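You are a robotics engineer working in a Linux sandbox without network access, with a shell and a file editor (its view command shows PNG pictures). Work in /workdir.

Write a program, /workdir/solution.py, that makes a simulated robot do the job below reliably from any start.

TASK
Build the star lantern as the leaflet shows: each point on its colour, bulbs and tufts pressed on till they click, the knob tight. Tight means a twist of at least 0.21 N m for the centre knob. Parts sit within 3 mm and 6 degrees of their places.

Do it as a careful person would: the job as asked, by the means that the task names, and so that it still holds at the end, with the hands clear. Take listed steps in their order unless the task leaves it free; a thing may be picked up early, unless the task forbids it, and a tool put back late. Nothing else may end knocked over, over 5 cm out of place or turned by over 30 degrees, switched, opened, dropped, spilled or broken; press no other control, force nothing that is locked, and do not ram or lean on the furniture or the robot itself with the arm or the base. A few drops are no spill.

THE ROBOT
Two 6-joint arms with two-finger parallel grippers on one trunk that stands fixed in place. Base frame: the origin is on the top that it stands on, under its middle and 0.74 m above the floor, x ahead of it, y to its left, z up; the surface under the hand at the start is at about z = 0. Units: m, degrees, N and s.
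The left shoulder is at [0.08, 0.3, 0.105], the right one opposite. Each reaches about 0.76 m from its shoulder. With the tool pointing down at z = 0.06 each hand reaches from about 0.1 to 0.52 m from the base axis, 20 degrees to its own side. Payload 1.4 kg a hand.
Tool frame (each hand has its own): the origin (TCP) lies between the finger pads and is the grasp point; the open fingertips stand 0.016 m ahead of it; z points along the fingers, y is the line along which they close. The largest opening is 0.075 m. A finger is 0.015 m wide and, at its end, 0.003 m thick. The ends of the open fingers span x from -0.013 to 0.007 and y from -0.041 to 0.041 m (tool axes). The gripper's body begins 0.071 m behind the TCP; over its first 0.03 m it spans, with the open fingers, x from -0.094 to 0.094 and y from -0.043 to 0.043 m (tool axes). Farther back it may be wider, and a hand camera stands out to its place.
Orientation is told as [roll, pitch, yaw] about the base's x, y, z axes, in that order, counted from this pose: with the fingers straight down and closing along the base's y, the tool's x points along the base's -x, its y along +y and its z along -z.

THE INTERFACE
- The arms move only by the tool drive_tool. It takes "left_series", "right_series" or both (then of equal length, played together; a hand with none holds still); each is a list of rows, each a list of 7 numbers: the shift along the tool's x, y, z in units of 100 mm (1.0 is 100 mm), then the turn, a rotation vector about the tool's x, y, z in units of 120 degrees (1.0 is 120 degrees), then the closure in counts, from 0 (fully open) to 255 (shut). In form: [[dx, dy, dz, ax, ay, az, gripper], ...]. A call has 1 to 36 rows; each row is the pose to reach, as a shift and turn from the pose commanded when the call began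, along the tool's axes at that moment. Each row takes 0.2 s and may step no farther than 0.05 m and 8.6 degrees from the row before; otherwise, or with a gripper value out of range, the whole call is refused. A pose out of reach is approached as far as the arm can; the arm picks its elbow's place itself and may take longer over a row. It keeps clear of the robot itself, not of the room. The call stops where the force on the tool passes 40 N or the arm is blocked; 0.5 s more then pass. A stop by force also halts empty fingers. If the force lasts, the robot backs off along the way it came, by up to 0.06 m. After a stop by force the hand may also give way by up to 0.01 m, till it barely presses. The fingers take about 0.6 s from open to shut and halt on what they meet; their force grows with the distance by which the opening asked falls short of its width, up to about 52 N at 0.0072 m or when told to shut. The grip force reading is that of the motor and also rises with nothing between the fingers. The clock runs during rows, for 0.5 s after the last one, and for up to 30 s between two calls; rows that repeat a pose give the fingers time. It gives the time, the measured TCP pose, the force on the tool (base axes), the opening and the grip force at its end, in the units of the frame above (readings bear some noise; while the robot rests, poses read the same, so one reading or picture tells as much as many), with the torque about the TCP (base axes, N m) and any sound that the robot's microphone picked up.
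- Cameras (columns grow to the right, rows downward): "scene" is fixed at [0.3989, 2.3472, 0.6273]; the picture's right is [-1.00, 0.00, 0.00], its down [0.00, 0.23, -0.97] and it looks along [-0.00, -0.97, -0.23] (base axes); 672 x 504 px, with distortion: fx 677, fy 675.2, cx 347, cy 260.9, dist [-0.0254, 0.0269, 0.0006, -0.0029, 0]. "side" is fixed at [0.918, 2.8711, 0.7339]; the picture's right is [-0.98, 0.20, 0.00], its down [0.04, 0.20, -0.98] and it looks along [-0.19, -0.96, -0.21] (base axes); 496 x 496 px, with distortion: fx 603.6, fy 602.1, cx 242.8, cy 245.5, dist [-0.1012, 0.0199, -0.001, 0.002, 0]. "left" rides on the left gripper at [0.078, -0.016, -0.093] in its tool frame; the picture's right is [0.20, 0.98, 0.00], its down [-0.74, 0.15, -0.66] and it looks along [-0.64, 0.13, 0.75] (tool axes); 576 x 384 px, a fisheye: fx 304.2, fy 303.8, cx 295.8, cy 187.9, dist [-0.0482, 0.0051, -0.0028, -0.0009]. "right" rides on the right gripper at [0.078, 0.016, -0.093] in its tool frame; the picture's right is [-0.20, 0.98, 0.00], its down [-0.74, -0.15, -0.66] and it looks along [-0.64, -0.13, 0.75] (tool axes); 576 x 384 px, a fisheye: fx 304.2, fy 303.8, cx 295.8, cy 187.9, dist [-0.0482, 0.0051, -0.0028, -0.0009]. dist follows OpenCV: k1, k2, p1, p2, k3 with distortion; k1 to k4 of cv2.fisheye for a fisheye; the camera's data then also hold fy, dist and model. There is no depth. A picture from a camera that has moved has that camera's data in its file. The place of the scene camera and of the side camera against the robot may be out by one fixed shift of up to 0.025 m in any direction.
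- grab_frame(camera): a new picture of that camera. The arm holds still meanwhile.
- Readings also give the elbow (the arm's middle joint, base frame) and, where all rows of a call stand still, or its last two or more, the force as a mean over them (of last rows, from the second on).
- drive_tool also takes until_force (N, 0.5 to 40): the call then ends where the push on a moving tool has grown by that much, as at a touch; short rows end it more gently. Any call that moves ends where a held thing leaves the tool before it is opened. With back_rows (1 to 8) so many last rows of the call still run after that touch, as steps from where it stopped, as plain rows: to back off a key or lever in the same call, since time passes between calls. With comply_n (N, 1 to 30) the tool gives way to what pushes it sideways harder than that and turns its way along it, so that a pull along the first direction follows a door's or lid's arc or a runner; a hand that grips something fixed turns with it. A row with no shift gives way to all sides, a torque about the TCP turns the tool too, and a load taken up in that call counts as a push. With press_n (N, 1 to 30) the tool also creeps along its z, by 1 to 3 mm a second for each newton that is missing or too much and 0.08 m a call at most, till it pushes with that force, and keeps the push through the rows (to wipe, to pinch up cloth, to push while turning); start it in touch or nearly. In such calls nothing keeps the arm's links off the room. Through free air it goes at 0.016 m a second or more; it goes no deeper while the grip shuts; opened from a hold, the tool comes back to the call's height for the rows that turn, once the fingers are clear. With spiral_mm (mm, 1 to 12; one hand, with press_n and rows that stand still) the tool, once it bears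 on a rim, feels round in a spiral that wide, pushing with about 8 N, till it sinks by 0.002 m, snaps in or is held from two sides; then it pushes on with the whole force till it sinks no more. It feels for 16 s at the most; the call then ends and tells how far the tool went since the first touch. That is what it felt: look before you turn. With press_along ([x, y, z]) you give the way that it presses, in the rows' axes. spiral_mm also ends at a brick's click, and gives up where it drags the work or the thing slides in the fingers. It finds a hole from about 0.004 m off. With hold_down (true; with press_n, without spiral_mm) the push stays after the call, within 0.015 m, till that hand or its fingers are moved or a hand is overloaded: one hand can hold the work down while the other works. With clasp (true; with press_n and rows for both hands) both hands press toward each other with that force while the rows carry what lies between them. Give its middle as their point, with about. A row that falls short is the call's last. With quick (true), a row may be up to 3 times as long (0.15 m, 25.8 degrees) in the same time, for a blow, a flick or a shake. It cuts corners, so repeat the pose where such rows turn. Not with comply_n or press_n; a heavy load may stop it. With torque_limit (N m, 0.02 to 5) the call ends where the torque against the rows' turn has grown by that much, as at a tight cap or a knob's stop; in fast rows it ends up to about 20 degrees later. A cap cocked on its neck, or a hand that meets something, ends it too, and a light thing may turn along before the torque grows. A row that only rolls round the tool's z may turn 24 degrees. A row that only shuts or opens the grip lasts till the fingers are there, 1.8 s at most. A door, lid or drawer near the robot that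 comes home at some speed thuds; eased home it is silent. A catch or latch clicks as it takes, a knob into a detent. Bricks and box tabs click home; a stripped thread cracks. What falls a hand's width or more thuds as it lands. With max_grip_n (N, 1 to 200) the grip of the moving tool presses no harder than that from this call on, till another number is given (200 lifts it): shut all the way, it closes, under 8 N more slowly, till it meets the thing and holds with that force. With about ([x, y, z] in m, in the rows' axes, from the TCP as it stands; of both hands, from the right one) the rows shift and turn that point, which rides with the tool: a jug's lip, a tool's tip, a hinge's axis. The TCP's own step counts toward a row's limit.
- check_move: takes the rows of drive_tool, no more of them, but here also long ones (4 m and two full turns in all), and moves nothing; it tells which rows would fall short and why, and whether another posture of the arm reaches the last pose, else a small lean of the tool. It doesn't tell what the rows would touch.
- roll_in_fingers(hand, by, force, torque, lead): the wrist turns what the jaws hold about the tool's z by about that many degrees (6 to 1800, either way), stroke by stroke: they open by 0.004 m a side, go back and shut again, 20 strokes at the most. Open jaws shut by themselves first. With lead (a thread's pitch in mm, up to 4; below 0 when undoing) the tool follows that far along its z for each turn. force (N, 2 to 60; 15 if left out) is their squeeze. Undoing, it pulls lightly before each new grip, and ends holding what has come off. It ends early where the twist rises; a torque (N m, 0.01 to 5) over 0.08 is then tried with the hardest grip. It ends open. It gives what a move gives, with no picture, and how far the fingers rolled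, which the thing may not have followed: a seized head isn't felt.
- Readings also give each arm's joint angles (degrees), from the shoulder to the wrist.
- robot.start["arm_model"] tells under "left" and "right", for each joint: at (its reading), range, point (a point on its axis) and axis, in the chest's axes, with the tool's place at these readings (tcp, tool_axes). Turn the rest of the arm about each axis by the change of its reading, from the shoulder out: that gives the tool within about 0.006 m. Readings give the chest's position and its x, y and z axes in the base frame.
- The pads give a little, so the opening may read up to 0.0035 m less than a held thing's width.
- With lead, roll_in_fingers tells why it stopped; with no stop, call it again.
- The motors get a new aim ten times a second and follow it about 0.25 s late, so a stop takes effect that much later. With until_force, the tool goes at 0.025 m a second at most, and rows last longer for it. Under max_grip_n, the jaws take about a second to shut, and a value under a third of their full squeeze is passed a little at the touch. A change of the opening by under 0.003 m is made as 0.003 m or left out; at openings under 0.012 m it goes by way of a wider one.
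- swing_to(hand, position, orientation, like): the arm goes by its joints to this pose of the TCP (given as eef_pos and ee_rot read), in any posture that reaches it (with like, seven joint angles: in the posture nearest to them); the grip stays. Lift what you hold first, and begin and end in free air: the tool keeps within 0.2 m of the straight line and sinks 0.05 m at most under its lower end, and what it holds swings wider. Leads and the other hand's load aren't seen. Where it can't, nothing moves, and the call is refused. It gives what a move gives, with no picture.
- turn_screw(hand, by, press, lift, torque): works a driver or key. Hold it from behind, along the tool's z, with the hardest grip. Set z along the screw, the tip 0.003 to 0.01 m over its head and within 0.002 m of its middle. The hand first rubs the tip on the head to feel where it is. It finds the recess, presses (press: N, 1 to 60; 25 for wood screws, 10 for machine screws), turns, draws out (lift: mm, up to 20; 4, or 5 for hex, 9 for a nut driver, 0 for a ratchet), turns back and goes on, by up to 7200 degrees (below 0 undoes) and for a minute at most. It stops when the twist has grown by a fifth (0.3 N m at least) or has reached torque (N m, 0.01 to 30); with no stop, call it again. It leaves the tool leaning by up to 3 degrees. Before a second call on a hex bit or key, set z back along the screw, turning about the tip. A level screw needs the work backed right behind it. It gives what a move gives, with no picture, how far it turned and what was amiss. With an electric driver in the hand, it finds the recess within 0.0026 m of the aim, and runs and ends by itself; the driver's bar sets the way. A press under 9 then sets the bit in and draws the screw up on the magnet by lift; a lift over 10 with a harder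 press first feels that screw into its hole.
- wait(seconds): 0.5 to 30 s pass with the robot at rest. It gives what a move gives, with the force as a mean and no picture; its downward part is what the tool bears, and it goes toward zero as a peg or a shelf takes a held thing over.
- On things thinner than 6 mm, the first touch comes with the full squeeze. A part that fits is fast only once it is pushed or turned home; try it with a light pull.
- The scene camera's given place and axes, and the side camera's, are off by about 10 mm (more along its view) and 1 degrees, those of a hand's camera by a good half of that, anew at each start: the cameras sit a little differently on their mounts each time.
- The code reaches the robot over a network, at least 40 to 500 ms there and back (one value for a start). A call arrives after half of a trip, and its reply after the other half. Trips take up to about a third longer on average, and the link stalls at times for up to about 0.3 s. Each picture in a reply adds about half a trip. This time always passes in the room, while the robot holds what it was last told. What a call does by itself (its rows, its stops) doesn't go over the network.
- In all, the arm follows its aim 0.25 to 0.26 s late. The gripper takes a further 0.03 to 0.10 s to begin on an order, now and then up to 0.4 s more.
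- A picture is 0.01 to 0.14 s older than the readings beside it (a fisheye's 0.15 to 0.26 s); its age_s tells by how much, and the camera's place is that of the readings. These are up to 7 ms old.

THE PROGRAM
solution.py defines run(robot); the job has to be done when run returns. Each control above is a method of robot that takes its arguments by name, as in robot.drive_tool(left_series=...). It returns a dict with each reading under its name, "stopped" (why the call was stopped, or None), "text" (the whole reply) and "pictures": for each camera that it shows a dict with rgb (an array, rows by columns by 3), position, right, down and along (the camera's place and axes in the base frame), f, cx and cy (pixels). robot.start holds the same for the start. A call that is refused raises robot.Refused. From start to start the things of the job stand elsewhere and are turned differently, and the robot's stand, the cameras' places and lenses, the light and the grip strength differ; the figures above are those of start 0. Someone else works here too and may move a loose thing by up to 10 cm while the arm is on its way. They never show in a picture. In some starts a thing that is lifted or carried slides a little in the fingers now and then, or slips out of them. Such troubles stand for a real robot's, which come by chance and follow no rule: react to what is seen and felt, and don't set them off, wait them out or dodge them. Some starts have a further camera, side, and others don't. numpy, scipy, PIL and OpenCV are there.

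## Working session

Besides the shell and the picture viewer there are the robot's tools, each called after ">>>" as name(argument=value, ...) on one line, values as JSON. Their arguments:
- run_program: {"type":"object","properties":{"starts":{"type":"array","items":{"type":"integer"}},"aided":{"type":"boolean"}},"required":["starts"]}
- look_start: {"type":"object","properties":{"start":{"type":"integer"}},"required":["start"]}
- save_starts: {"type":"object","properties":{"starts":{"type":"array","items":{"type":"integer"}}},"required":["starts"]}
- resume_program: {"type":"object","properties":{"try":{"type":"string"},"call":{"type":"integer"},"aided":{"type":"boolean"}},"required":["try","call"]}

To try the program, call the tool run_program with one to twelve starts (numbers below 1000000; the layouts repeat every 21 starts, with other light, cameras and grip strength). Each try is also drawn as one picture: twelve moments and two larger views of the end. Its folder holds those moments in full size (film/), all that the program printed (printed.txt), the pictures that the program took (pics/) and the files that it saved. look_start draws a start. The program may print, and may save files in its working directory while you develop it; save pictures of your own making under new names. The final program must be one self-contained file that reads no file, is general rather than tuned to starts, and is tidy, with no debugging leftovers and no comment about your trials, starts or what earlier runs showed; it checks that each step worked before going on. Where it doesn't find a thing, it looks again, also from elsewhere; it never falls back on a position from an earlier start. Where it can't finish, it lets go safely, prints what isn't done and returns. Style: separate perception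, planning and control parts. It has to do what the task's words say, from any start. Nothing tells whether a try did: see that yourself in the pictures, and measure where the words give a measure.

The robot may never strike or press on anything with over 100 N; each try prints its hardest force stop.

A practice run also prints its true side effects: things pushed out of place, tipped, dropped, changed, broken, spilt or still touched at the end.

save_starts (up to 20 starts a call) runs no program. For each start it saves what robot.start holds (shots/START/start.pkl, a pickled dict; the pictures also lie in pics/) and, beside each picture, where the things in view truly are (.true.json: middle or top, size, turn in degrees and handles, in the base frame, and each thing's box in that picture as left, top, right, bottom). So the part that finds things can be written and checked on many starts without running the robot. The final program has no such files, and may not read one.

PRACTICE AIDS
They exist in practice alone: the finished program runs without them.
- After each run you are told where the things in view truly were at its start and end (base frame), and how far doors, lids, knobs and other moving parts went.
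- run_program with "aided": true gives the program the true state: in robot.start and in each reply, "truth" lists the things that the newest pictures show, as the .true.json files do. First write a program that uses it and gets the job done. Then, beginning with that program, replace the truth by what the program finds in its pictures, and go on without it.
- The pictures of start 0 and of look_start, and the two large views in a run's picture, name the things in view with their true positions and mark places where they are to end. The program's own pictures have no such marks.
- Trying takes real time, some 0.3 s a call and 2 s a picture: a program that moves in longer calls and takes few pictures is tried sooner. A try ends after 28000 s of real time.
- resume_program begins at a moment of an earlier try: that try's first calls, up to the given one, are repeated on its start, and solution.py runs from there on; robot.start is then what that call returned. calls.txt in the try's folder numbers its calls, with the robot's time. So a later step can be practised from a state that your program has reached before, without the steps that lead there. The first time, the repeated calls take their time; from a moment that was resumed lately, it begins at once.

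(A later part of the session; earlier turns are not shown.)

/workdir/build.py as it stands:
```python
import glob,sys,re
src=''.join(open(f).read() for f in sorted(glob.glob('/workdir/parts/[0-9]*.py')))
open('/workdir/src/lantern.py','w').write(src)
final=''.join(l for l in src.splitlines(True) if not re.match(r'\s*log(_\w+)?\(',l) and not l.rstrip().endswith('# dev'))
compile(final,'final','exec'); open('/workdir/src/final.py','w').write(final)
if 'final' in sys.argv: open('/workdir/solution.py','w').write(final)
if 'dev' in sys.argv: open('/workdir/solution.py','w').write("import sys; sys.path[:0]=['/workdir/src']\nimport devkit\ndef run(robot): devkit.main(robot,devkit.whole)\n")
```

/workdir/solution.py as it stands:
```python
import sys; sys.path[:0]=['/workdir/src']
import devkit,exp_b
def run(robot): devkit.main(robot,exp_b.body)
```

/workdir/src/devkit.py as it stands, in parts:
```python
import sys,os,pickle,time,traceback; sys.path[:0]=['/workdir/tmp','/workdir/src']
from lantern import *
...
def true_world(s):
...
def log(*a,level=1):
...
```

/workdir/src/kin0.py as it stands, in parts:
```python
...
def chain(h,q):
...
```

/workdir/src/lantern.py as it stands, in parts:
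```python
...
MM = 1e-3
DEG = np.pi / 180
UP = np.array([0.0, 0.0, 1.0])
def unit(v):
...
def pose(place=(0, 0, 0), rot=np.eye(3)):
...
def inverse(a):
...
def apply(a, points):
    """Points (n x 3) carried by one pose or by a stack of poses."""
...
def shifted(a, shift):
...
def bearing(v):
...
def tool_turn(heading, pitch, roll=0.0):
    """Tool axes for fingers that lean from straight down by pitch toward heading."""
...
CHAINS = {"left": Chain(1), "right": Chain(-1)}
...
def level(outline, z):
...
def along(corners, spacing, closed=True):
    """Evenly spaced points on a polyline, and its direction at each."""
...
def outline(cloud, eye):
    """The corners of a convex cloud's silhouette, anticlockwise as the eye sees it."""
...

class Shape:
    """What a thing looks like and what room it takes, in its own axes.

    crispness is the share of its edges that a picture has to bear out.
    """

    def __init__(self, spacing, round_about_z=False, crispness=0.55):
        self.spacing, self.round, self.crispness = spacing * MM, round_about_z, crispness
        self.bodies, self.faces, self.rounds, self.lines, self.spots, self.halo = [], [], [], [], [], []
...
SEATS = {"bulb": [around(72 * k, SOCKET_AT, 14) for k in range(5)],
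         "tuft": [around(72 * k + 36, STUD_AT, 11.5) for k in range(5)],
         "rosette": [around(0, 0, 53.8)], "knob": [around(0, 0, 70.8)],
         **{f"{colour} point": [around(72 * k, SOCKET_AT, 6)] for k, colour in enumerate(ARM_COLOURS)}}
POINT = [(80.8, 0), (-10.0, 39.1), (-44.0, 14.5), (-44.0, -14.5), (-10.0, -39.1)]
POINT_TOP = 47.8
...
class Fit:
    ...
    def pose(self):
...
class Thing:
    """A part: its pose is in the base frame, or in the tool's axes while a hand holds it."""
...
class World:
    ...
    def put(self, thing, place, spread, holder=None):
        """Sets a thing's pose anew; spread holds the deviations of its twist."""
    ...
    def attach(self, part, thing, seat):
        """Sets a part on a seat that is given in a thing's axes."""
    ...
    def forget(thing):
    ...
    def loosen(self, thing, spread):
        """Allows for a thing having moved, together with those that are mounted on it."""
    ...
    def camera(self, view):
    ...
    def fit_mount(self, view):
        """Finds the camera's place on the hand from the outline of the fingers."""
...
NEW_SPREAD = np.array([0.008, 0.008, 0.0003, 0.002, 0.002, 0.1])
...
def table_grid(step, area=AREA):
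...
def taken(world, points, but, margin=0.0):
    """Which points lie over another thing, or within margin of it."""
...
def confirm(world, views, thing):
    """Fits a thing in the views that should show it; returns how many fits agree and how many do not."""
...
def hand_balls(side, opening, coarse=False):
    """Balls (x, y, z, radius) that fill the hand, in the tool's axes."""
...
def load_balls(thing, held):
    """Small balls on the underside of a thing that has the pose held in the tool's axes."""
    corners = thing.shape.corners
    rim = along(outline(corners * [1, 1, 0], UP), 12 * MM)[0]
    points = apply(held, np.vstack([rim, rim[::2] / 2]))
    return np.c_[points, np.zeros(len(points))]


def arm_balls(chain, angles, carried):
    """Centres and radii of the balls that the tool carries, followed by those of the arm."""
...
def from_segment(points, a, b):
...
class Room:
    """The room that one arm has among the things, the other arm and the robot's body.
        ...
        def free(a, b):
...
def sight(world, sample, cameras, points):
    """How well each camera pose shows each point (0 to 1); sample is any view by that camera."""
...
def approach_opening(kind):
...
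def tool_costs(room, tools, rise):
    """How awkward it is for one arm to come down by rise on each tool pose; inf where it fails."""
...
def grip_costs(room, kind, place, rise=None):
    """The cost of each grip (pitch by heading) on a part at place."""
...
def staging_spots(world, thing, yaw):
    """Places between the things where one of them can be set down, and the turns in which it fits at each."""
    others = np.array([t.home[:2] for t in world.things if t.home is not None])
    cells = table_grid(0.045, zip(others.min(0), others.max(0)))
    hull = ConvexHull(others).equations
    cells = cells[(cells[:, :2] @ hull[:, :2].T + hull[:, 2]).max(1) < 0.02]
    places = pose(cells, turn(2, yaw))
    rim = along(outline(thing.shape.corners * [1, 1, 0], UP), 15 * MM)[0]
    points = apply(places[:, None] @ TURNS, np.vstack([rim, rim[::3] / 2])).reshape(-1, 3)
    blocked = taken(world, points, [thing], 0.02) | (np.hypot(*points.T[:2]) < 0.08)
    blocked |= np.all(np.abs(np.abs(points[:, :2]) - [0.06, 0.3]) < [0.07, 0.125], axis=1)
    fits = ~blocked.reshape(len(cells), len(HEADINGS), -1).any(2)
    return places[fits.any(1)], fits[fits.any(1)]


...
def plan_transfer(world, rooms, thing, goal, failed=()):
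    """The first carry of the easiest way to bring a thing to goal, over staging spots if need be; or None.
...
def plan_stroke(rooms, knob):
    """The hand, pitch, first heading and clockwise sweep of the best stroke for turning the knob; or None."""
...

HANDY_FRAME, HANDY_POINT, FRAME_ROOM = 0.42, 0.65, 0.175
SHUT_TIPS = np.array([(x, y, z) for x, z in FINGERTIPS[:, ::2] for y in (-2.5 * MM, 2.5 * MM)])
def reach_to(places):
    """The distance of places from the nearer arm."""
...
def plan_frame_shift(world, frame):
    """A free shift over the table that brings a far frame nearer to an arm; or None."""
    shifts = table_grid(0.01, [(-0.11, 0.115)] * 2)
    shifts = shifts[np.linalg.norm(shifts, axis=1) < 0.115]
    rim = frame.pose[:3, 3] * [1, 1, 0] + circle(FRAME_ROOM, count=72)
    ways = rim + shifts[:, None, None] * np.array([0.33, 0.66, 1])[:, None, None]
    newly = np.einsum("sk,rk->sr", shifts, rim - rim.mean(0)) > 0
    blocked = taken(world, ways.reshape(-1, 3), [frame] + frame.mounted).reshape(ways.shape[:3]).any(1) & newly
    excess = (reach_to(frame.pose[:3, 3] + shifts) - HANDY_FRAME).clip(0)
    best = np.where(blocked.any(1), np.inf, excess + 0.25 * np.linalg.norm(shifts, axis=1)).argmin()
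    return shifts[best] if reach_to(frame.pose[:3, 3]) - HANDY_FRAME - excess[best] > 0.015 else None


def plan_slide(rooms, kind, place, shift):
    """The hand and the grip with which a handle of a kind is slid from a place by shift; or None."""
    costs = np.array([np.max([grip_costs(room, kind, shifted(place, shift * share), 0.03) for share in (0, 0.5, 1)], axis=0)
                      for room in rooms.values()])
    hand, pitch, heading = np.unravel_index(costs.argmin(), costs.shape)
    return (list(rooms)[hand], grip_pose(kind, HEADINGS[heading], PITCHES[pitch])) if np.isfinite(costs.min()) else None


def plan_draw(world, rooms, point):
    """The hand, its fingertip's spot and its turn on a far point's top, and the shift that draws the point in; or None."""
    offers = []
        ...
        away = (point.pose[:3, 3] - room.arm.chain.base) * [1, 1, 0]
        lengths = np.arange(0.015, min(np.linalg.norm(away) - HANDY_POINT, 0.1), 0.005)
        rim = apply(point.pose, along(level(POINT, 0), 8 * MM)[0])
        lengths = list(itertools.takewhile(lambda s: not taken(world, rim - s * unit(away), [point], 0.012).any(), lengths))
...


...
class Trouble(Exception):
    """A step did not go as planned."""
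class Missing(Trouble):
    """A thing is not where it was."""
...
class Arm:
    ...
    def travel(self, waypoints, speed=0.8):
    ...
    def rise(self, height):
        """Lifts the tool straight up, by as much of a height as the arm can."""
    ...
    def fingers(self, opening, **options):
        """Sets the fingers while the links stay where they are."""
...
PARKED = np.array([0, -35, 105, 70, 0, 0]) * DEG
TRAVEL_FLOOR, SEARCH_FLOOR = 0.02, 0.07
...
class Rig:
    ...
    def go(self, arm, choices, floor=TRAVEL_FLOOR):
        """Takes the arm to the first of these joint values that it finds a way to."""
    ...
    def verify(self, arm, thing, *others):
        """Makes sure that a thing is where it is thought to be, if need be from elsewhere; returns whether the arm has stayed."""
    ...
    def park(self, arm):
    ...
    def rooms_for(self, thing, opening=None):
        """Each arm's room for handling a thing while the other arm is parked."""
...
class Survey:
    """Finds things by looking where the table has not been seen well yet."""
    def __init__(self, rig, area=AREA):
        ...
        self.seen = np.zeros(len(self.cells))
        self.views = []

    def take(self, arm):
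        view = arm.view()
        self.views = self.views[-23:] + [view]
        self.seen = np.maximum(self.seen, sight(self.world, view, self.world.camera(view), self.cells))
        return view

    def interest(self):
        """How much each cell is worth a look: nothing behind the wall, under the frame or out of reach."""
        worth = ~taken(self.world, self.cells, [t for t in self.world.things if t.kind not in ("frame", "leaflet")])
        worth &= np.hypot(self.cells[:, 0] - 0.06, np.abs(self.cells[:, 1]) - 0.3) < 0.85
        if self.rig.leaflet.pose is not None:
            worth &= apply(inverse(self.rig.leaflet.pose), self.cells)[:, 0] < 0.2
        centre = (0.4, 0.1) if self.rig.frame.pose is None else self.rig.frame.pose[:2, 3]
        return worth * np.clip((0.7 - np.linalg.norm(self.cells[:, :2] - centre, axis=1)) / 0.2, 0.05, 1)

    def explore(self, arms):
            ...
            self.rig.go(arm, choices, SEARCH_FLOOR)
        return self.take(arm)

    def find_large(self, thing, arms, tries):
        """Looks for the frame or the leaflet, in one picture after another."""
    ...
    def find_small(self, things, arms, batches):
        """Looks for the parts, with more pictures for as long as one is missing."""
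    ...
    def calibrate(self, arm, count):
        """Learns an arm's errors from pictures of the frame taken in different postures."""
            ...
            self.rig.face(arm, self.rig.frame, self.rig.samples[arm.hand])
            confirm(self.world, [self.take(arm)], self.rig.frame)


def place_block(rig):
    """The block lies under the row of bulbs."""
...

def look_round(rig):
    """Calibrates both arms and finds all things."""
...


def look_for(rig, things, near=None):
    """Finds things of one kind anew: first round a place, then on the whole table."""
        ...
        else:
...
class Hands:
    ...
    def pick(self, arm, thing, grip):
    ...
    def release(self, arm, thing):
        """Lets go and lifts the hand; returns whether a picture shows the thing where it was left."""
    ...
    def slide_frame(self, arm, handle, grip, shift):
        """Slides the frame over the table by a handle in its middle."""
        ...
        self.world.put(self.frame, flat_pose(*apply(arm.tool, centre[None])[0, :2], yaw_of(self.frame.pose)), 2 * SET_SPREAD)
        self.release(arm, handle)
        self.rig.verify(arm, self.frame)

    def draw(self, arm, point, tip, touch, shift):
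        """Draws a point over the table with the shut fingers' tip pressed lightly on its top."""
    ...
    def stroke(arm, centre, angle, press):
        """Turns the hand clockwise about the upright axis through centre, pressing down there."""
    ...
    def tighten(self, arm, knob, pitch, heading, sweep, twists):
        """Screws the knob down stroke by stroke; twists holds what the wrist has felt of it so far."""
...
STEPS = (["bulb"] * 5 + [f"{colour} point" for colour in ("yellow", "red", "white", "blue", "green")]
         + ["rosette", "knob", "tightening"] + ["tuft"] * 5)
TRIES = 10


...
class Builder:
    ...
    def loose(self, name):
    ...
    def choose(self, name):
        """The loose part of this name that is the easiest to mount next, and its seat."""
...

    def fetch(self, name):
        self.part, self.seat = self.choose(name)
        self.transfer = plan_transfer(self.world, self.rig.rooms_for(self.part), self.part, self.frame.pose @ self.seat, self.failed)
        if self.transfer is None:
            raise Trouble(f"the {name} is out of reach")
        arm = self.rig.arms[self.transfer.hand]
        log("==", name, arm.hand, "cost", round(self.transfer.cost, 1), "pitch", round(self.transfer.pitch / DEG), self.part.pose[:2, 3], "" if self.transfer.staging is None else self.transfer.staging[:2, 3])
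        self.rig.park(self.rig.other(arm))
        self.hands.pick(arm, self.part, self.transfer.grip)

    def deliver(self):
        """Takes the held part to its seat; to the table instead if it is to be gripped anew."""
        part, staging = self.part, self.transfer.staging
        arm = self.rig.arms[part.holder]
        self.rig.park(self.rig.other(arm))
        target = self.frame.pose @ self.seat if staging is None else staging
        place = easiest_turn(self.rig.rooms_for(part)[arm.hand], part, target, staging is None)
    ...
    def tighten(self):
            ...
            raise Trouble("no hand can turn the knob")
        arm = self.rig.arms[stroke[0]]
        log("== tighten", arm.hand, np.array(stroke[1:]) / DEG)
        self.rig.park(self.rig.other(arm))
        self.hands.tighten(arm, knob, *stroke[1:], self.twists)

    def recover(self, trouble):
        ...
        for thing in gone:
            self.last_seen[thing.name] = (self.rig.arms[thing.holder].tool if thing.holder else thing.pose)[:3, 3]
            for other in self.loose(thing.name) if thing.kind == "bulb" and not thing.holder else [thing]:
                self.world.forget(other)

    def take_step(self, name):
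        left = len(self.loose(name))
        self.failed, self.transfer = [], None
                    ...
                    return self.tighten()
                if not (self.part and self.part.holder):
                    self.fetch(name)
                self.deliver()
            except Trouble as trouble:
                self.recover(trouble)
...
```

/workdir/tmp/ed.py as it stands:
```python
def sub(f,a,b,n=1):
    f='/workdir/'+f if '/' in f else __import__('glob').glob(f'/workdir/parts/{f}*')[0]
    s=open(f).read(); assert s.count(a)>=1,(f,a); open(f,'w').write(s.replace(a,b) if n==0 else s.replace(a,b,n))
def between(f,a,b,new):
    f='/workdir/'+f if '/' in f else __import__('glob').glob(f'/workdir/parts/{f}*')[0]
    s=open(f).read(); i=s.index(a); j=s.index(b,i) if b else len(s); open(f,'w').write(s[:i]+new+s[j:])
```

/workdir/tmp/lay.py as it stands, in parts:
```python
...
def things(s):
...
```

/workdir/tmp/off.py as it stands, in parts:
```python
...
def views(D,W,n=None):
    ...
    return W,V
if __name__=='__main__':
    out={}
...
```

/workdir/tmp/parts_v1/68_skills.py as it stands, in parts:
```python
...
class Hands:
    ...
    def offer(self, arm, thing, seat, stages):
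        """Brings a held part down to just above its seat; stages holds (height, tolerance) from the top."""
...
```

```bash
cd /workdir && for s in 1 9; do echo "## $s"; grep -v "find .*True" runs/029_start$s/log.txt | grep -v "File\|\^\^\|~~" | tail -42 | cut -c1-150; done
```

```text
## 1
   fit #8 frame good1 m0.87 t0.97 n946 [  2.62 -14.23  -2.26   3.02  -1.21   1.93]
   fit #10 frame good1 m0.89 t0.99 n891 [ 1.05 -0.47  0.23 -0.02  0.03 -0.06]
   fit #13 frame good1 m0.89 t0.98 n704 [ 0.31 -3.45 -1.45  0.17  0.1   0.06]
   fit #15 frame good1 m0.90 t0.98 n807 [-0.26 -1.33 -0.36  0.16  0.02  0.02]
   fit #18 frame good0 m0.25 t0.16 n959 [-2.66 -2.58  0.01  0.41  0.3  -0.03]
   fit #20 frame good0 m0.22 t0.16 n727 [ 0.19  0.69  1.11 -0.06 -0.02 -0.09]
   fit #22 frame good0 m0.25 t0.18 n836 [-0.26 -0.46 -0.34  0.03 -0.09  0.06]
   fit #24 frame good0 m0.25 t0.20 n1043 [ 3.5   1.47  2.05 -0.17  0.6  -0.  ]
   fit #26 frame good0 m0.24 t0.21 n1019 [ 1.63 -0.49  0.49 -0.18  0.16  0.02]
   fit #2 leaflet good1 m0.91 t0.97 n45 [ 1.4   0.26 -0.24 -0.13  0.08 -0.03]
   fit #6 leaflet good1 m1.00 t0.96 n46 [ -9.26   3.63 -11.92  -8.34   3.51   1.87]
   fit #10 leaflet good1 m0.83 t0.97 n54 [ 1.42 -0.93 -4.64  8.15 -3.66  0.14]
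   fit #8 leaflet good1 m1.00 t0.97 n72 [ 2.48 11.23 -1.79  5.09  1.55  8.29]
   find white point 21 views  False
   find blue point 21 views  False
   find rosette 21 views  False
   find bulb 21 views  False
   find white point 24 views  False
   find blue point 24 views  False
   find rosette 24 views  False
   find bulb 24 views  False
   find white point 24 views  False
   find rosette 24 views  False
   find bulb 24 views  False
   find white point 24 views  False
   find bulb 24 views  False
   find white point 24 views  False
SURVEY leaflet [ 0.2  -0.07] 1, red  67, white point MISSING, blue 7, gree 68, yell 4, rose 3, knob 2, tuft 5, tuft 179, tuft 111, tuft 41, tuft 173, 
checkpoint 85 left 18 cpu 56
shift [-0.07  0.09  0.  ]
== slide right [519.6  -52.82  -0.02]
   fit #88 frame good0 m0.25 t0.20 n531 [ 0.33 -0.28 -0.63  0.02 -0.05  0.06]
   fit #90 frame good0 m0.24 t0.10 n919 [-0.47 -0.06  0.07  0.03 -0.03  0.05]
   fit #92 frame good0 m0.23 t0.26 n775 [12.72  8.99  5.27 -0.02  0.02  0.03]
Traceback (most recent call last):
lantern.Missing: the frame is not where it was
## 9
   fit #12 frame good1 m0.87 t0.98 n746 [ 0.01 -2.16 -0.76  0.18 -0.04 -0.02]
   fit #14 frame good1 m0.89 t0.97 n1012 [ 0.93 -0.55 -0.01  0.05  0.13  0.07]
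   fit #17 frame good1 m0.88 t0.99 n1002 [-3.5  -1.89  0.17  0.23 -0.12 -0.12]
   fit #19 frame good1 m0.90 t0.99 n891 [ 0.29 -2.65 -1.13  0.56 -0.11  0.03]
   fit #21 frame good1 m0.88 t0.95 n916 [-0.73 -0.93 -0.58  0.03 -0.06  0.06]
   fit #23 frame good1 m0.82 t0.97 n1022 [-0.64 -0.51 -0.14  0.05 -0.02 -0.09]
   fit #25 frame good1 m0.89 t0.99 n932 [-0.19 -0.42  0.06 -0.07 -0.01  0.01]
   fit #17 leaflet good1 m1.00 t0.97 n43 [-0.64 -2.84 -0.53 -7.12  2.16  5.46]
   fit #12 leaflet good1 m1.00 t0.97 n69 [ 3.14 -3.19  0.96 -4.19  1.3   8.11]
   fit #2 leaflet good1 m0.75 t0.97 n72 [ 2.02 -2.13 -3.56 -1.51  0.09  1.11]
   fit #25 leaflet good1 m1.00 t0.96 n40 [ 0.23 -2.39  0.89 -4.28  0.27  2.61]
   fit #6 leaflet good1 m1.00 t0.97 n65 [-1.41 -3.59  0.8  -7.71  3.51  4.23]
   fit #23 leaflet good1 m1.00 t0.97 n55 [-3.73  1.24  1.57  3.29  3.17  5.48]
   fit #8 leaflet good1 m1.00 t0.96 n57 [ 0.05  1.67  0.34  6.45 -0.67  6.57]
   fit #10 leaflet good1 m1.00 t0.97 n69 [ 2.18  2.48 -1.49  7.87 -4.23  2.31]
   find blue point 21 views  False
   find green point 21 views  False
   find blue point 24 views  False
   find green point 24 views  False
   find green point 24 views  False
SURVEY leaflet [0.2  0.02] 4, red  1, whit 0, blue 2, gree 1, yell 0, rose 1, knob 999, tuft 0, tuft 1, tuft 0, tuft 0, tuft 1, bulb 1, bulb 84, bulb 
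checkpoint 75 left 18 cpu 30
shift [-0.01  0.11  0.  ]
== slide left [529.24 -20.33  -0.15]
   fit #78 frame good1 m0.91 t0.91 n506 [-1.38  1.74  1.9  -0.09 -0.13 -0.09]
   fit #80 frame good1 m0.83 t0.94 n684 [ 1.76  0.51 -0.3  -0.03  0.19 -0.04]
   fit #82 frame good1 m0.84 t0.96 n709 [ 0.73  0.34 -0.08 -0.04  0.02  0.04]
  miss 0.58 
   fit #84 frame good1 m0.86 t0.96 n710 [-0.03 -1.37 -0.32  0.09 -0.03  0.01]
  grip off [-0.55 -0.07  0.33  0.28  0.25  0.13] 
  opening 0.0075 22.70 
   TRUTH star frame [0.52, 0.068, 0.039] 159.0 tilt 0 [-0.001, 0.078]
   fit #90 frame good0 m0.28 t0.34 n576 [ 0.59 -0.13  0.    0.23 -0.31  0.02]
   fit #91 frame good0 m0.28 t0.34 n578 [ 0.63  0.06 -0.02  0.09 -0.21  0.01]
   fit #93 frame good0 m0.25 t0.35 n939 [ 0.38  0.5  -0.35 -0.09 -0.01 -0.45]
   fit #95 frame good0 m0.32 t0.45 n977 [-17.67   2.24  -1.34   0.67   0.2    0.28]
Traceback (most recent call last):
lantern.Missing: the frame is not where it was
```

View /workdir/runs/029_start9/film.png

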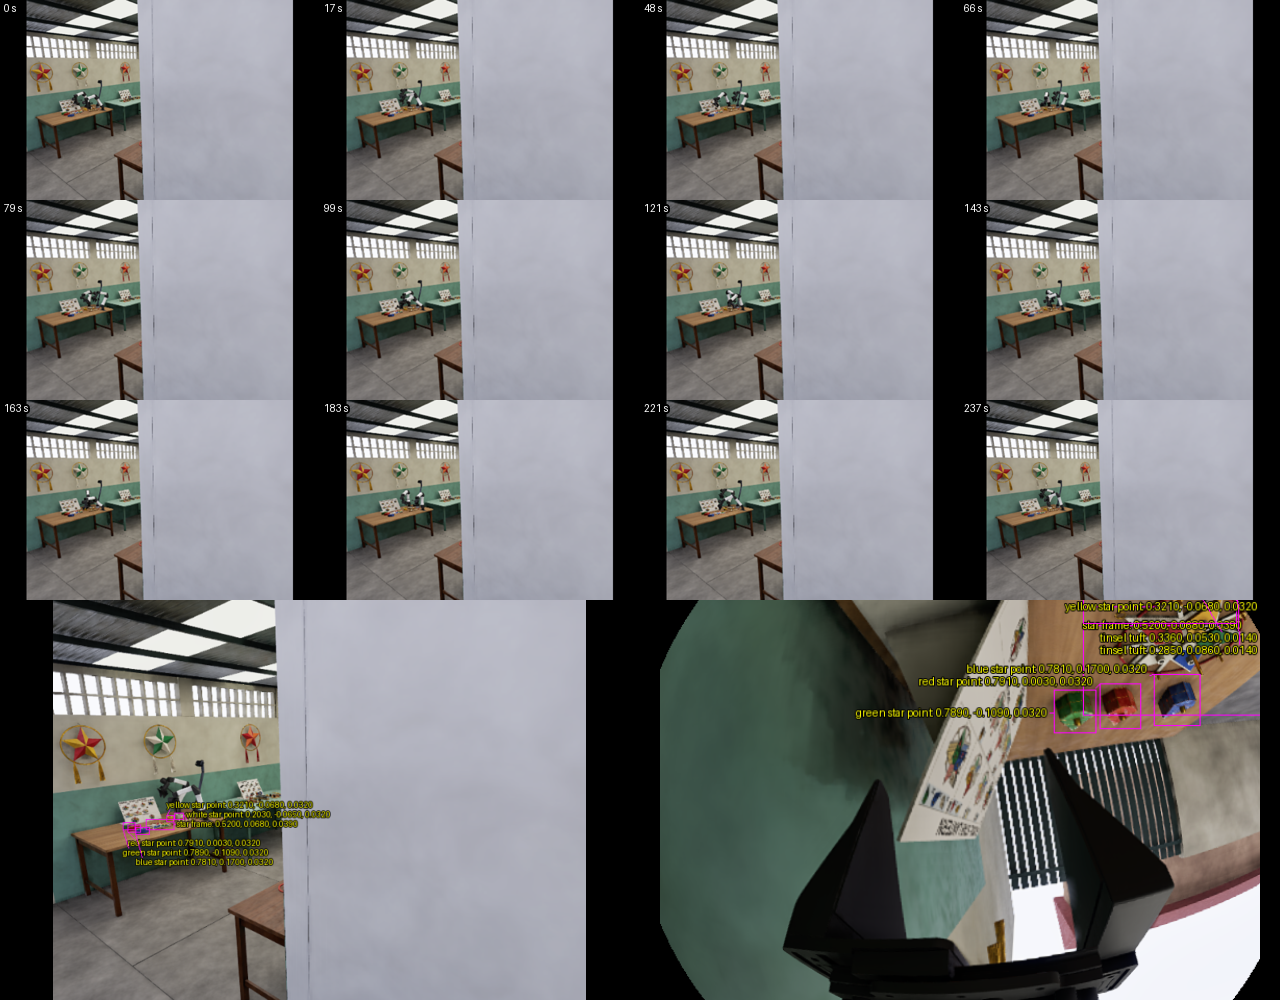

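```bash
cd /workdir && python - <<'E'
import sys; sys.path[:0]=['tmp']
from ed import *
between('67','    def take(self','    def interest(','''    def take(self, arm):
        """Takes a picture; it also has to show the frame at its place, once that is known."""
        view, frame = arm.view(), self.rig.frame
        self.views = self.views[-23:] + [view]
        self.seen = np.maximum(self.seen, sight(self.world, view, self.world.camera(view), self.cells))
        if frame.pose is not None:
            agreed, refused = confirm(self.world, [view], frame)
            self.doubts = 0 if agreed else self.doubts + (refused > 0)
            if self.doubts > 1:
                raise Missing(frame)
        return view

''')
sub('67','        self.views = []\n','        self.views, self.doubts = [], 0\n')
sub('67','''            confirm(self.world, [self.take(arm)], self.rig.frame)
''','''            self.take(arm)
        self.rig.go(arm, [PARKED], SEARCH_FLOOR)
''')
between('67','def look_round(','def look_for(','''def find_all(rig, survey):
    world, arms = rig.world, list(rig.arms.values())
    for thing in (rig.frame, rig.leaflet):
        if not survey.find_large(thing, arms, 24):
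            raise Trouble(f"the {thing.name} is not to be seen")
    for arm in arms:
        survey.calibrate(arm, 5)
    world.loosen(rig.leaflet, NEW_SPREAD)
    confirm(world, survey.views, rig.leaflet)
    survey.find_small([thing for thing in world.things if thing.name in SEATS], arms, (9, 5, 5, 5, 5))
    place_block(rig)
    for thing in world.things:
        thing.home = None if thing.pose is None else thing.pose[:3, 3]


def look_round(rig):
    """Calibrates both arms and finds all things; begins anew if the frame is moved meanwhile."""
    survey = Survey(rig)
    for arm in rig.arms.values():
        rig.samples[arm.hand] = survey.take(arm)
        rig.world.fit_mount(rig.samples[arm.hand])
    for arm in rig.arms.values():
        arm.travel([arm.angles, PARKED])
    for _ in range(3):
        with suppress(Missing):
            return find_all(rig, survey)
        log("!! frame moved in survey")
        survey = Survey(rig)
        for thing in rig.world.things:
            if thing is not rig.leaflet:
                rig.world.forget(thing)
    return find_all(rig, survey)


''')
sub('68','''        self.release(arm, handle)
        self.rig.verify(arm, self.frame)
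''','''        arm.fingers(approach_opening(handle.kind))
        arm.rise(0.045)
''')
sub('70','''    def fetch(self, name):
        self.part, self.seat = self.choose(name)
        self.transfer = plan_transfer(self.world, self.rig.rooms_for(self.part), self.part, self.frame.pose @ self.seat, self.failed)
        if self.transfer is None:
            raise Trouble(f"the {name} is out of reach")
        arm = self.rig.arms[self.transfer.hand]
''','''    def take_arm(self, hand):
        """The arm that is to work, once the other one is out of its way."""
        self.rig.park(self.rig.other(self.rig.arms[hand]))
        return self.rig.arms[hand]

    def lose(self, thing):
        """Gives up the place of a thing, to look for it round there."""
        self.last_seen[thing.name] = (self.rig.arms[thing.holder].tool if thing.holder else thing.pose)[:3, 3]
        for other in self.loose(thing.name) if thing.kind == "bulb" and not thing.holder else [thing]:
            self.world.forget(other)

    def bring_frame_nearer(self):
        """Slides the frame toward an arm if it stands far off and there is room; returns whether it did."""
        shift = plan_frame_shift(self.world, self.frame)
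        handle = [self.frame, *(part for part in self.frame.mounted if part.kind in ("rosette", "knob"))][-1]
        plan = None if shift is None else plan_slide(self.rig.rooms_for(handle), handle.kind, handle.pose, shift)
        if plan:
            log("== slide", plan[0], self.frame.pose[:2, 3], shift * 1000)
            self.hands.slide_frame(self.take_arm(plan[0]), handle, plan[1], shift)
            self.lose(self.frame)
        return plan is not None

    def bring_point_nearer(self, point):
        """Draws a far point toward an arm if there is room; returns whether it did."""
        plan = plan_draw(self.world, self.rig.rooms_for(point, opening=2 * MM), point)
        if plan:
            log("== draw", plan[0], point.pose[:2, 3], plan[3] * 1000)
            self.hands.draw(self.take_arm(plan[0]), point, *plan[1:])
        return plan is not None

    def fetch(self, name):
        """Picks up the next part of a name, unless something has first to be brought nearer."""
        if not self.failed and self.bring_frame_nearer():
            return
        self.part, self.seat = self.choose(name)
        self.transfer = plan_transfer(self.world, self.rig.rooms_for(self.part), self.part, self.frame.pose @ self.seat, self.failed)
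        if self.part.kind == "point" and (self.transfer is None or self.transfer.cost > AWKWARD) and self.bring_point_nearer(self.part):
            return
        if self.transfer is None:
            raise Trouble(f"the {name} is out of reach")
        arm = self.take_arm(self.transfer.hand)
''')
sub('70','''        self.rig.park(self.rig.other(arm))
        self.hands.pick(''','''        self.hands.pick(''')
sub('70','''        arm = self.rig.arms[part.holder]
        self.rig.park(self.rig.other(arm))
''','''        arm = self.take_arm(part.holder)
''')
sub('70','''        arm = self.rig.arms[stroke[0]]
        log("== tighten", arm.hand, np.array(stroke[1:]) / DEG)
        self.rig.park(self.rig.other(arm))
        self.hands.tighten(arm, knob,''','''        log("== tighten", stroke[0], np.array(stroke[1:]) / DEG)
        self.hands.tighten(self.take_arm(stroke[0]), knob,''')
between('70','''            self.last_seen[thing.name] = (self.rig.arms[thing.holder].tool if thing.holder else thing.pose)[:3, 3]
            for other''','\n    def take_step','''            self.lose(thing)
''')
sub('70','''                if not (self.part and self.part.holder):
                    self.fetch(name)
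                self.deliver()
''','''                if self.part and self.part.holder:
                    self.deliver()
                else:
                    self.fetch(name)
''')
sub('70','TRIES = 10\n','TRIES, AWKWARD = 20, 10.5\n')
sub('57','excess[best] > 0.015','excess[best] > 0.025')
sub('57','lengths = np.arange(0.015,','lengths = np.arange(0.02,')
E
python build.py; cat > tmp/sim.py <<'E'
import sys; sys.path[:0]=['/workdir/src']
from devkit import *
def rooms(W,t,op=None):
    return {h:Room(W,h,op or approach_opening(t.kind),arm_balls(CHAINS[o],PARKED,hand_balls(CHAINS[o].side,0,True)),None,[t]) for h,o in (('left','right'),('right','left'))}
def world(s):
    W=true_world(s); fr=[t for t in W.things if t.kind=='frame'][0]; W.things[-2].pose=fr.pose@pose([.2,0,0])
    for t in W.things: t.home=None if t.pose is None else t.pose[:3,3]
    return W,fr
def simulate(W,fr,steps=STEPS):
    out=[]; free={n:list(v) for n,v in SEATS.items()}; last={}
    for name in steps:
        if name=='tightening':
            st=plan_stroke(rooms(W,t),t); out.append('T XXX' if st is None else f'T {st[0][0]}{st[1]/DEG:.0f}/{st[3]/DEG:.0f}'); continue
        txt=name[:3]
        sh=plan_frame_shift(W,fr)
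        if sh is not None:
            h=[fr,*(p for p in fr.mounted if p.kind in('rosette','knob'))][-1]; pl=plan_slide(rooms(W,h),h.kind,h.pose,sh)
            if pl: W.put(fr,shifted(fr.pose,sh),np.zeros(6))
            txt+=f' SLIDE{(sh[:2]*100).round().astype(int).tolist()}{"" if pl else "XXX"}->{reach_to(fr.pose[:3,3]):.2f}'
        c=[t for t in W.things if t.name==name and t not in fr.mounted]
        if not c:
            if name not in last: last[name]=pose([.12,.05*(name=='knob')+.1*(name=='bulb'),0])
            t=Thing(name,globals()[name+'_shape']()); t.pose=last[name]; t.home=t.pose[:3,3]; t.slot=slice(60,66); W.things.append(t)
        else: t=c[0]
        last[name]=t.pose
        free[name].sort(key=lambda s:reach_to((fr.pose@s)[:3,3])); seat=free[name].pop(0); goal=fr.pose@seat
        for _ in range(5):
            tr=plan_transfer(W,rooms(W,t),t,goal)
            if t.kind=='point' and (tr is None or tr.cost>AWKWARD):
                pl=plan_draw(W,rooms(W,t,.002),t)
                if pl: t.pose=shifted(t.pose,pl[3]); txt+=f' DRAW{pl[0][0]}{np.linalg.norm(pl[3])*100:.0f}'; continue
            if tr is None: txt+=' XXX'; break
            txt+=f' {tr.hand[0]}{tr.pitch/DEG:.0f}/{tr.cost:.0f}'
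            if tr.staging is None: break
            t.pose=tr.staging
        W.attach(t,fr,seat); out.append(txt)
    return '|'.join(out).replace('bul ','').replace('tuf ','')
if __name__=='__main__':
  for s in sys.argv[1:] or map(str,range(21)):
    t0=time.time(); W,fr=world(int(s.split(':')[0]))
    if ':' in s: fr.pose=shifted(fr.pose,np.r_[eval(s.split(':')[1]),0])
    print(s,simulate(W,fr),f'{time.time()-t0:.0f}s')
E
(python tmp/sim.py 1 9 1:.066,.017 10 > tmp/sim_a.txt 2>&1 &  python tmp/sim.py 16 19 14 15 17 18 20 > tmp/sim_b.txt 2>&1; wait); cat tmp/sim_a.txt tmp/sim_b.txt | cut -c1-330
```

```text
1 SLIDE[-2, -2]->0.48 r15/2|r15/2|r20/2|r25/2|r30/2|yel r15/0|red SLIDE[-3, 0]->0.46 DRAWr9 r55/9 r15/0|whi r25/2|blu l65/10 l35/2|gre r65/10 r20/1|ros r15/1|kno r20/2|T r25/150|r15/1|r10/1|l15/1|r20/1|l40/4 58s
9 l25/2|l25/2|r35/2|l35/3|r40/3|yel r25/1|red SLIDE[-3, -2]->0.52 DRAWl8 l60/9 r25/1|whi r35/3|blu DRAWl6 l55/9 l40/2|gre DRAWr7 r55/12 l25/1|ros l35/2|kno r30/4|T r35/120|r15/1|SLIDE[-8, 0]->0.45 l15/1|l15/1|r15/1|l35/3 74s
1:.066,.017 SLIDE[-8, -4]->0.49 r15/2|r15/2|r20/2|r30/2|r30/2|yel r15/0|red SLIDE[-4, 0]->0.45 DRAWr9 r55/9 r15/0|whi r25/2|blu l65/10 l35/2|gre r65/10 r15/1|ros r15/1|kno r20/2|T r20/150|r15/1|r10/1|l15/1|r20/1|l40/4 48s
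10 l5/1|l10/1|l10/1|l10/1|l10/1|yel l10/0|red l15/0|whi l20/0|blu l15/1|gre l20/4 l10/1|ros l25/1|kno l10/1|T l10/195|l5/5|l10/1|l10/1|l10/1|l15/1 24s
16 l20/2|r30/2|l15/2|l25/3|r40/3|yel r15/0|red SLIDE[-2, -2]->0.47 DRAWr9 r55/9 l15/3 r15/0|whi l45/3|blu l65/10 l30/2|gre r65/10 l20/1|ros r20/2|kno r20/2|T r35/150|r15/1|SLIDE[-6, 0]->0.42 r15/1|l15/1|r15/1|r30/2 49s
19 r30/2|r25/2|r20/2|r30/3|r30/3|yel r15/0|red SLIDE[-11, 0]->0.41 DRAWr9 r60/9 l35/2|whi r20/1|blu l55/8 r20/1|gre r60/9 r30/2|ros r25/2|kno r15/3|T r10/195|l25/1|XXX|l10/1|r10/1|l30/2 48s
14 l10/1|l10/1|l10/1|l10/1|l10/1|yel l10/1|red l15/0|whi l15/0|blu l10/0|gre l25/4 l10/1|ros l30/1|kno l15/2|T l10/195|l5/3|l10/1|l10/1|l10/1|l10/1 19s
15 l10/2|l15/2|l15/2|l20/2|l20/2|yel l20/1|red l40/3|whi l40/2|blu l30/2|gre l55/8 l20/2|ros l20/1|kno l15/2|T l15/150|l15/1|l10/1|l20/1|l20/1|l40/4 22s
17 l10/2|l10/2|l10/2|l10/2|l15/2|yel l20/1|red l35/2|whi l25/1|blu l20/1|gre l55/8 l15/1|ros l35/1|kno l15/2|T l10/195|l15/1|l10/1|l15/1|l15/1|l25/2 18s
18 l10/2|l10/2|l15/2|l20/2|l20/3|yel l20/1|red l35/2|whi l25/1|blu l15/0|gre l50/7 l10/1|ros l45/2|kno XXX|T l5/195|l15/1|l10/1|l15/1|l20/1|l40/5 37s
20 l10/1|l10/1|l10/1|l15/1|l20/1|yel l20/1|red l35/2|whi l25/1|blu l20/1|gre l45/7 l10/1|ros r0/4 l15/0|kno l15/2|T l10/195|l15/1|l10/1|l15/1|l20/1|r30/8 l30/3 34s
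```

```bash
cd /workdir && python - <<'E'
import sys; sys.path[:0]=['tmp']
from ed import *
between('57','    shifts = table_grid(','def plan_slide','''    centre, shifts = frame.pose[:3, 3] * [1, 1, 0], table_grid(0.01, [(-0.11, 0.115)] * 2)
    shifts = shifts[np.abs(np.linalg.norm(shifts, axis=1) - 0.065) < 0.05]
    others = [t for t in world.things if t.pose is not None and t is not frame and t not in frame.mounted]
    rims = np.vstack([apply(t.pose, footprint(body, 10 * MM)) for t in others for body in t.shape.bodies]) * [1, 1, 0]
    needed = np.minimum(np.linalg.norm(rims - centre, axis=1) - 0.003, FRAME_ROOM)
    free = np.all(from_segment(rims, centre, centre + shifts) > needed, axis=1)
    gains = reach_to(centre) - np.maximum(reach_to(centre + shifts), HANDY_FRAME)
    worth = np.where(free & (gains > 0.025), gains - 0.25 * np.linalg.norm(shifts, axis=1), 0)
    return shifts[worth.argmax()] if worth.max() > 0 else None


''')
sub('57','0.42, 0.65, 0.175','0.42, 0.65, 0.18')
sub('20','class Shape:','''def footprint(cloud, spacing):
    """Points round a convex cloud's outline on the table."""
    return along(outline(cloud * [1, 1, 0], UP), spacing)[0]


class Shape:''')
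sub('50','''    corners = thing.shape.corners
    rim = along(outline(corners * [1, 1, 0], UP), 12 * MM)[0]
''','''    rim = footprint(thing.shape.corners, 12 * MM)
''')
sub('55','rim = along(outline(thing.shape.corners * [1, 1, 0], UP), 15 * MM)[0]','rim = footprint(thing.shape.corners, 15 * MM)')
sub('57','apply(point.pose, along(level(POINT, 0), 8 * MM)[0])','apply(point.pose, footprint(point.shape.corners, 8 * MM))')
E
python build.py dev; (python tmp/sim.py 1 9 > tmp/sim_a.txt 2>&1 &  python tmp/sim.py 16 19 > tmp/sim_b.txt 2>&1; wait); cat tmp/sim_a.txt tmp/sim_b.txt | cut -c1-330
```

```text
1 r15/2|r20/2|l25/2|r30/2|r35/2|yel r20/1|red SLIDE[-4, -2]->0.47 DRAWr9 r55/9 r15/0|whi r30/3|blu l65/10 l35/2|gre r65/10 r20/1|ros r15/1|kno r20/2|T r30/150|r15/1|r10/1|l15/1|r20/1|l45/6 46s
9 l25/2|l25/2|r35/2|l35/3|r40/3|yel r25/1|red DRAWl4 XXX|whi l15/5 r45/3|blu DRAWl6 l55/9 l40/3|gre DRAWr6 r65/13 l30/1|ros l35/2|kno l40/5|T r50/120|r15/1|SLIDE[-7, -1]->0.49 l15/1|l15/1|r20/2|l40/4 66s
16 l20/2|r30/2|l15/2|l25/3|r40/3|yel r15/0|red DRAWr9 r55/8 r20/1|whi l45/3|blu DRAWl6 l55/8 l35/2|gre r65/9 l20/1|ros r25/3|kno r25/2|T r30/120|r15/1|SLIDE[-7, -1]->0.44 r15/1|l15/1|r15/1|l30/3 54s
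19 r30/2|r25/2|r20/2|r30/3|r30/3|yel r15/0|red DRAWr8 r60/9 r20/1|whi l15/4 r35/1|blu l55/9 l40/2|gre r60/9 l25/1|ros r25/2|kno r25/4|T r30/120|r30/1|r15/1|SLIDE[-8, -2]->0.42 l15/1|r15/1|r30/3 56s
```

```bash
cd /workdir && python - <<'E'
import sys; sys.path[:0]=['tmp']
from ed import *
between('57','def plan_draw(',None,'''def nearer_places(world, rooms, point):
    """Free shifts over the table after which a far point can be gripped, and what that costs; best first."""
    shifts = table_grid(0.015, [(-0.135, 0.14)] * 2)
    lengths, reach = np.linalg.norm(shifts, axis=1), reach_to(point.pose[:3, 3] + shifts)
    ways = apply(point.pose, footprint(point.shape.corners, 8 * MM)) + shifts[:, None, None] * np.linspace(0.25, 1, 7)[:, None, None]
    free = ~taken(world, ways.reshape(-1, 3), [point], 0.01).reshape(len(shifts), -1).any(1)
    shifts = shifts[free & (lengths < 0.14) & (reach < reach_to(point.pose[:3, 3]) - 0.015) & (reach > HANDY_POINT - 0.02)]
    costs = np.array([min(grip_costs(room, point.kind, shifted(point.pose, shift)).min() for room in rooms.values())
                      + 10 * np.linalg.norm(shift) for shift in shifts])
    return [(shifts[i], costs[i]) for i in np.argsort(costs) if np.isfinite(costs[i])]


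def plan_draw(places, rooms, point):
    """The hand, the spot of its fingertips and its pose on a point's top, and the shift to one of the places; or None."""
    lead, swing, pitch, roll = np.reshape(np.meshgrid(np.arange(14, 25, 5) * MM, np.arange(-15, 16, 5) * DEG,
                                                      np.arange(50, 73, 4) * DEG, np.arange(-105, 106, 15) * DEG), (4, -1))
    offers = []
    for hand, room in rooms.items():
        away = unit((point.pose[:3, 3] - room.arm.chain.base) * [1, 1, 0])
        rots = tool_turn(bearing(away) + swing, pitch, roll)
        tips = SHUT_TIPS[(rots @ SHUT_TIPS.T)[:, 2].argmin(1)]
        tools = pose(point.pose[:3, 3] + UP * POINT_TOP * MM - lead[:, None] * away - np.einsum("nij,nj->ni", rots, tips), rots)
        at_start = tool_costs(room, tools, 0.03) + 150 * lead
        able = np.argsort(at_start)[:150]
        for shift, cost in places[:12]:
            costs = at_start[able] + tool_costs(room, shifted(tools[able], shift / 2), 0.03) + tool_costs(room, shifted(tools[able], shift), 0.03)
            best = able[costs.argmin()]
            offers.append((cost + costs.min() / 3, hand, tips[best], inverse(point.pose) @ tools[best], shift))
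    best = min(offers, key=lambda offer: offer[0], default=(np.inf,))
    return best[1:] if np.isfinite(best[0]) else None
''')
sub('70','''        plan = plan_draw(self.world, self.rig.rooms_for(point, opening=2 * MM), point)
''','''        places = nearer_places(self.world, self.rig.rooms_for(point), point)
        plan = plan_draw(places, self.rig.rooms_for(point, opening=2 * MM), point)
''')
sub('tmp/sim.py','pl=plan_draw(W,rooms(W,t,.002),t)','pl=plan_draw(nearer_places(W,rooms(W,t),t),rooms(W,t,.002),t)')
sub('tmp/sim.py','{np.linalg.norm(pl[3])*100:.0f}','{(pl[3][:2]*100).round().tolist()}')
E
python build.py dev; (python tmp/sim.py 1 9 > tmp/sim_a.txt 2>&1 &  python tmp/sim.py 16 19 > tmp/sim_b.txt 2>&1; wait); cat tmp/sim_a.txt tmp/sim_b.txt | cut -c1-330
```

```text
1 r15/2|r20/2|l25/2|r30/2|r35/2|yel r20/1|red SLIDE[-4, -2]->0.47 DRAWr[-9.0, -5.0] r55/8 r15/0|whi r30/3|blu l65/10 l35/2|gre r65/10 r20/1|ros r15/1|kno r20/2|T r30/150|r15/1|r10/1|l15/1|r20/1|l45/6 23s
9 l25/2|l25/2|r35/2|l35/3|r40/3|yel r25/1|red DRAWl[-8.0, 10.0] l55/8 r30/1|whi l15/5 r45/3|blu DRAWl[-8.0, 3.0] l50/8 l40/3|gre DRAWr[-5.0, -2.0] DRAWr[-2.0, -2.0] r60/10 l30/1|ros l35/2|kno l40/5|T r50/120|r15/1|SLIDE[-7, -1]->0.49 l15/1|l15/1|r20/2|l40/4 40s
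16 l20/2|r30/2|l15/2|l25/3|r40/3|yel r15/0|red DRAWr[-9.0, -6.0] r55/8 r20/1|whi l45/3|blu DRAWl[-8.0, 3.0] l60/7|gre r65/9 l20/1|ros r25/3|kno r25/2|T r30/120|r15/1|SLIDE[-7, -1]->0.44 r15/1|l15/1|r15/1|l30/3 22s
19 r30/2|r25/2|r20/2|r30/3|r30/3|yel r15/0|red DRAWr[-8.0, -6.0] r60/8 r20/1|whi l15/4 r35/1|blu l55/9 l40/2|gre r60/9 l25/1|ros r25/2|kno r25/4|T r30/120|r30/1|r15/1|SLIDE[-8, -2]->0.42 l15/1|r15/1|r30/3 29s
```

>>> run_program(starts=[1,9], aided=true)

```text
start 1: the program ran to its end; ended at 1485 s after 865 calls; force stops 0; side effects: none; picture: runs/030_start1/film.png
truly, at the start (base frame, m): star frame middle [0.51, -0.065, 0.039], turned -179.0 degrees; red star point middle [0.786, -0.045, 0.032], turned 0.0 degrees; yellow star point middle [0.284, -0.149, 0.032], turned -86.0 degrees; green star point middle [0.765, -0.179, 0.032], turned 1.0 degrees; blue star point middle [0.741, 0.077, 0.032], turned 0.0 degrees; white star point middle [0.179, -0.225, 0.032], turned -96.0 degrees; centre rosette middle [0.066, -0.129, 0.009], turned 170.0 degrees; lantern bulb middle [0.313, 0.097, 0.022], turned 158.0 degrees; lantern bulb middle [0.274, 0.113, 0.022], turned 158.0 degrees; lantern bulb middle [0.236, 0.129, 0.022], turned 158.0 degrees; lantern bulb middle [0.197, 0.145, 0.022], turned 158.0 degrees; tinsel tuft middle [0.298, 0.024, 0.014], turned -151.0 degrees; tinsel tuft middle [0.234, 0.016, 0.014], turned -176.0 degrees; tinsel tuft middle [0.153, 0.041, 0.014], turned 168.0 degrees; tinsel tuft middle [0.154, -0.052, 0.014], turned 166.0 degrees; centre knob middle [0.09, 0.152, 0.011], turned 149.0 degrees
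truly, at the end (base frame, m): star frame middle [0.481, -0.077, 0.039], turned -174.0 degrees; red star point middle [0.489, -0.153, 0.038], turned -84.0 degrees; yellow star point middle [0.402, -0.104, 0.038], turned -156.0 degrees; green star point middle [0.423, -0.007, 0.038], turned 132.0 degrees; blue star point middle [0.522, 0.003, 0.038], turned 60.0 degrees; white star point middle [0.563, -0.088, 0.038], turned -12.0 degrees; centre rosette middle [0.48, -0.07, 0.062], turned 160.0 degrees; lantern bulb middle [0.436, -0.021, 0.03], turned 141.0 degrees; tinsel tuft middle [0.298, 0.024, 0.014], turned -151.0 degrees; tinsel tuft middle [0.234, 0.016, 0.014], turned -176.0 degrees; tinsel tuft middle [0.153, 0.041, 0.014], turned 168.0 degrees; tinsel tuft middle [0.154, -0.052, 0.014], turned 166.0 degrees; tinsel tuft middle [0.044, 0.071, 0.014], turned -166.0 degrees; centre knob middle [0.48, -0.07, 0.088], turned 38.0 degrees; bulb block middle [0.237, 0.129, 0.008], turned 157.0 degrees; lantern leaflet middle [0.529, -0.352, 0.133], turned -179.0 degrees

start 9: the program ran to its end; ended at 1997 s after 1158 calls; force stops 0; side effects: none; picture: runs/030_start9/film.png
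truly, at the start (base frame, m): star frame middle [0.536, -0.028, 0.039], turned 177.0 degrees; red star point middle [0.791, 0.003, 0.032], turned 4.0 degrees; yellow star point middle [0.321, -0.068, 0.032], turned -93.0 degrees; green star point middle [0.789, -0.109, 0.032], turned 4.0 degrees; blue star point middle [0.781, 0.17, 0.032], turned -15.0 degrees; white star point middle [0.203, -0.065, 0.032], turned -81.0 degrees; centre rosette middle [0.078, -0.133, 0.009], turned 175.0 degrees; lantern bulb middle [0.328, 0.162, 0.022], turned 166.0 degrees; lantern bulb middle [0.287, 0.173, 0.022], turned 166.0 degrees; lantern bulb middle [0.246, 0.183, 0.022], turned 166.0 degrees; tinsel tuft middle [0.336, 0.053, 0.014], turned 164.0 degrees; tinsel tuft middle [0.285, 0.086, 0.014], turned 161.0 degrees; tinsel tuft middle [0.233, 0.048, 0.014], turned -172.0 degrees; tinsel tuft middle [0.121, -0.022, 0.014], turned -179.0 degrees; tinsel tuft middle [0.153, 0.059, 0.014], turned -156.0 degrees; lantern leaflet middle [0.55, -0.314, 0.133], turned -180.0 degrees
truly, at the end (base frame, m): star frame middle [0.489, 0.279, 0.039], turned 128.0 degrees; red star point middle [0.426, 0.231, 0.038], turned -142.0 degrees; yellow star point middle [0.423, 0.331, 0.038], turned 145.0 degrees; green star point middle [0.517, 0.365, 0.038], turned 74.0 degrees; blue star point middle [0.579, 0.286, 0.038], turned 2.0 degrees; white star point middle [0.523, 0.203, 0.038], turned -70.0 degrees; centre rosette middle [0.494, 0.283, 0.062], turned -60.0 degrees; lantern bulb middle [0.56, 0.285, 0.03], turned -164.0 degrees; tinsel tuft middle [0.606, 0.208, 0.025], turned -156.0 degrees; tinsel tuft middle [0.6, 0.366, 0.025], turned -161.0 degrees; tinsel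 tuft middle [0.359, 0.279, 0.025], turned -110.0 degrees; tinsel tuft middle [0.448, 0.41, 0.025], turned -69.0 degrees; tinsel tuft middle [0.456, 0.153, 0.025], turned -96.0 degrees; centre knob middle [0.494, 0.283, 0.081], turned 139.0 degrees; bulb block middle [0.246, 0.182, 0.008], turned 165.0 degrees; lantern leaflet middle [0.55, -0.314, 0.133], turned -180.0 degrees
```

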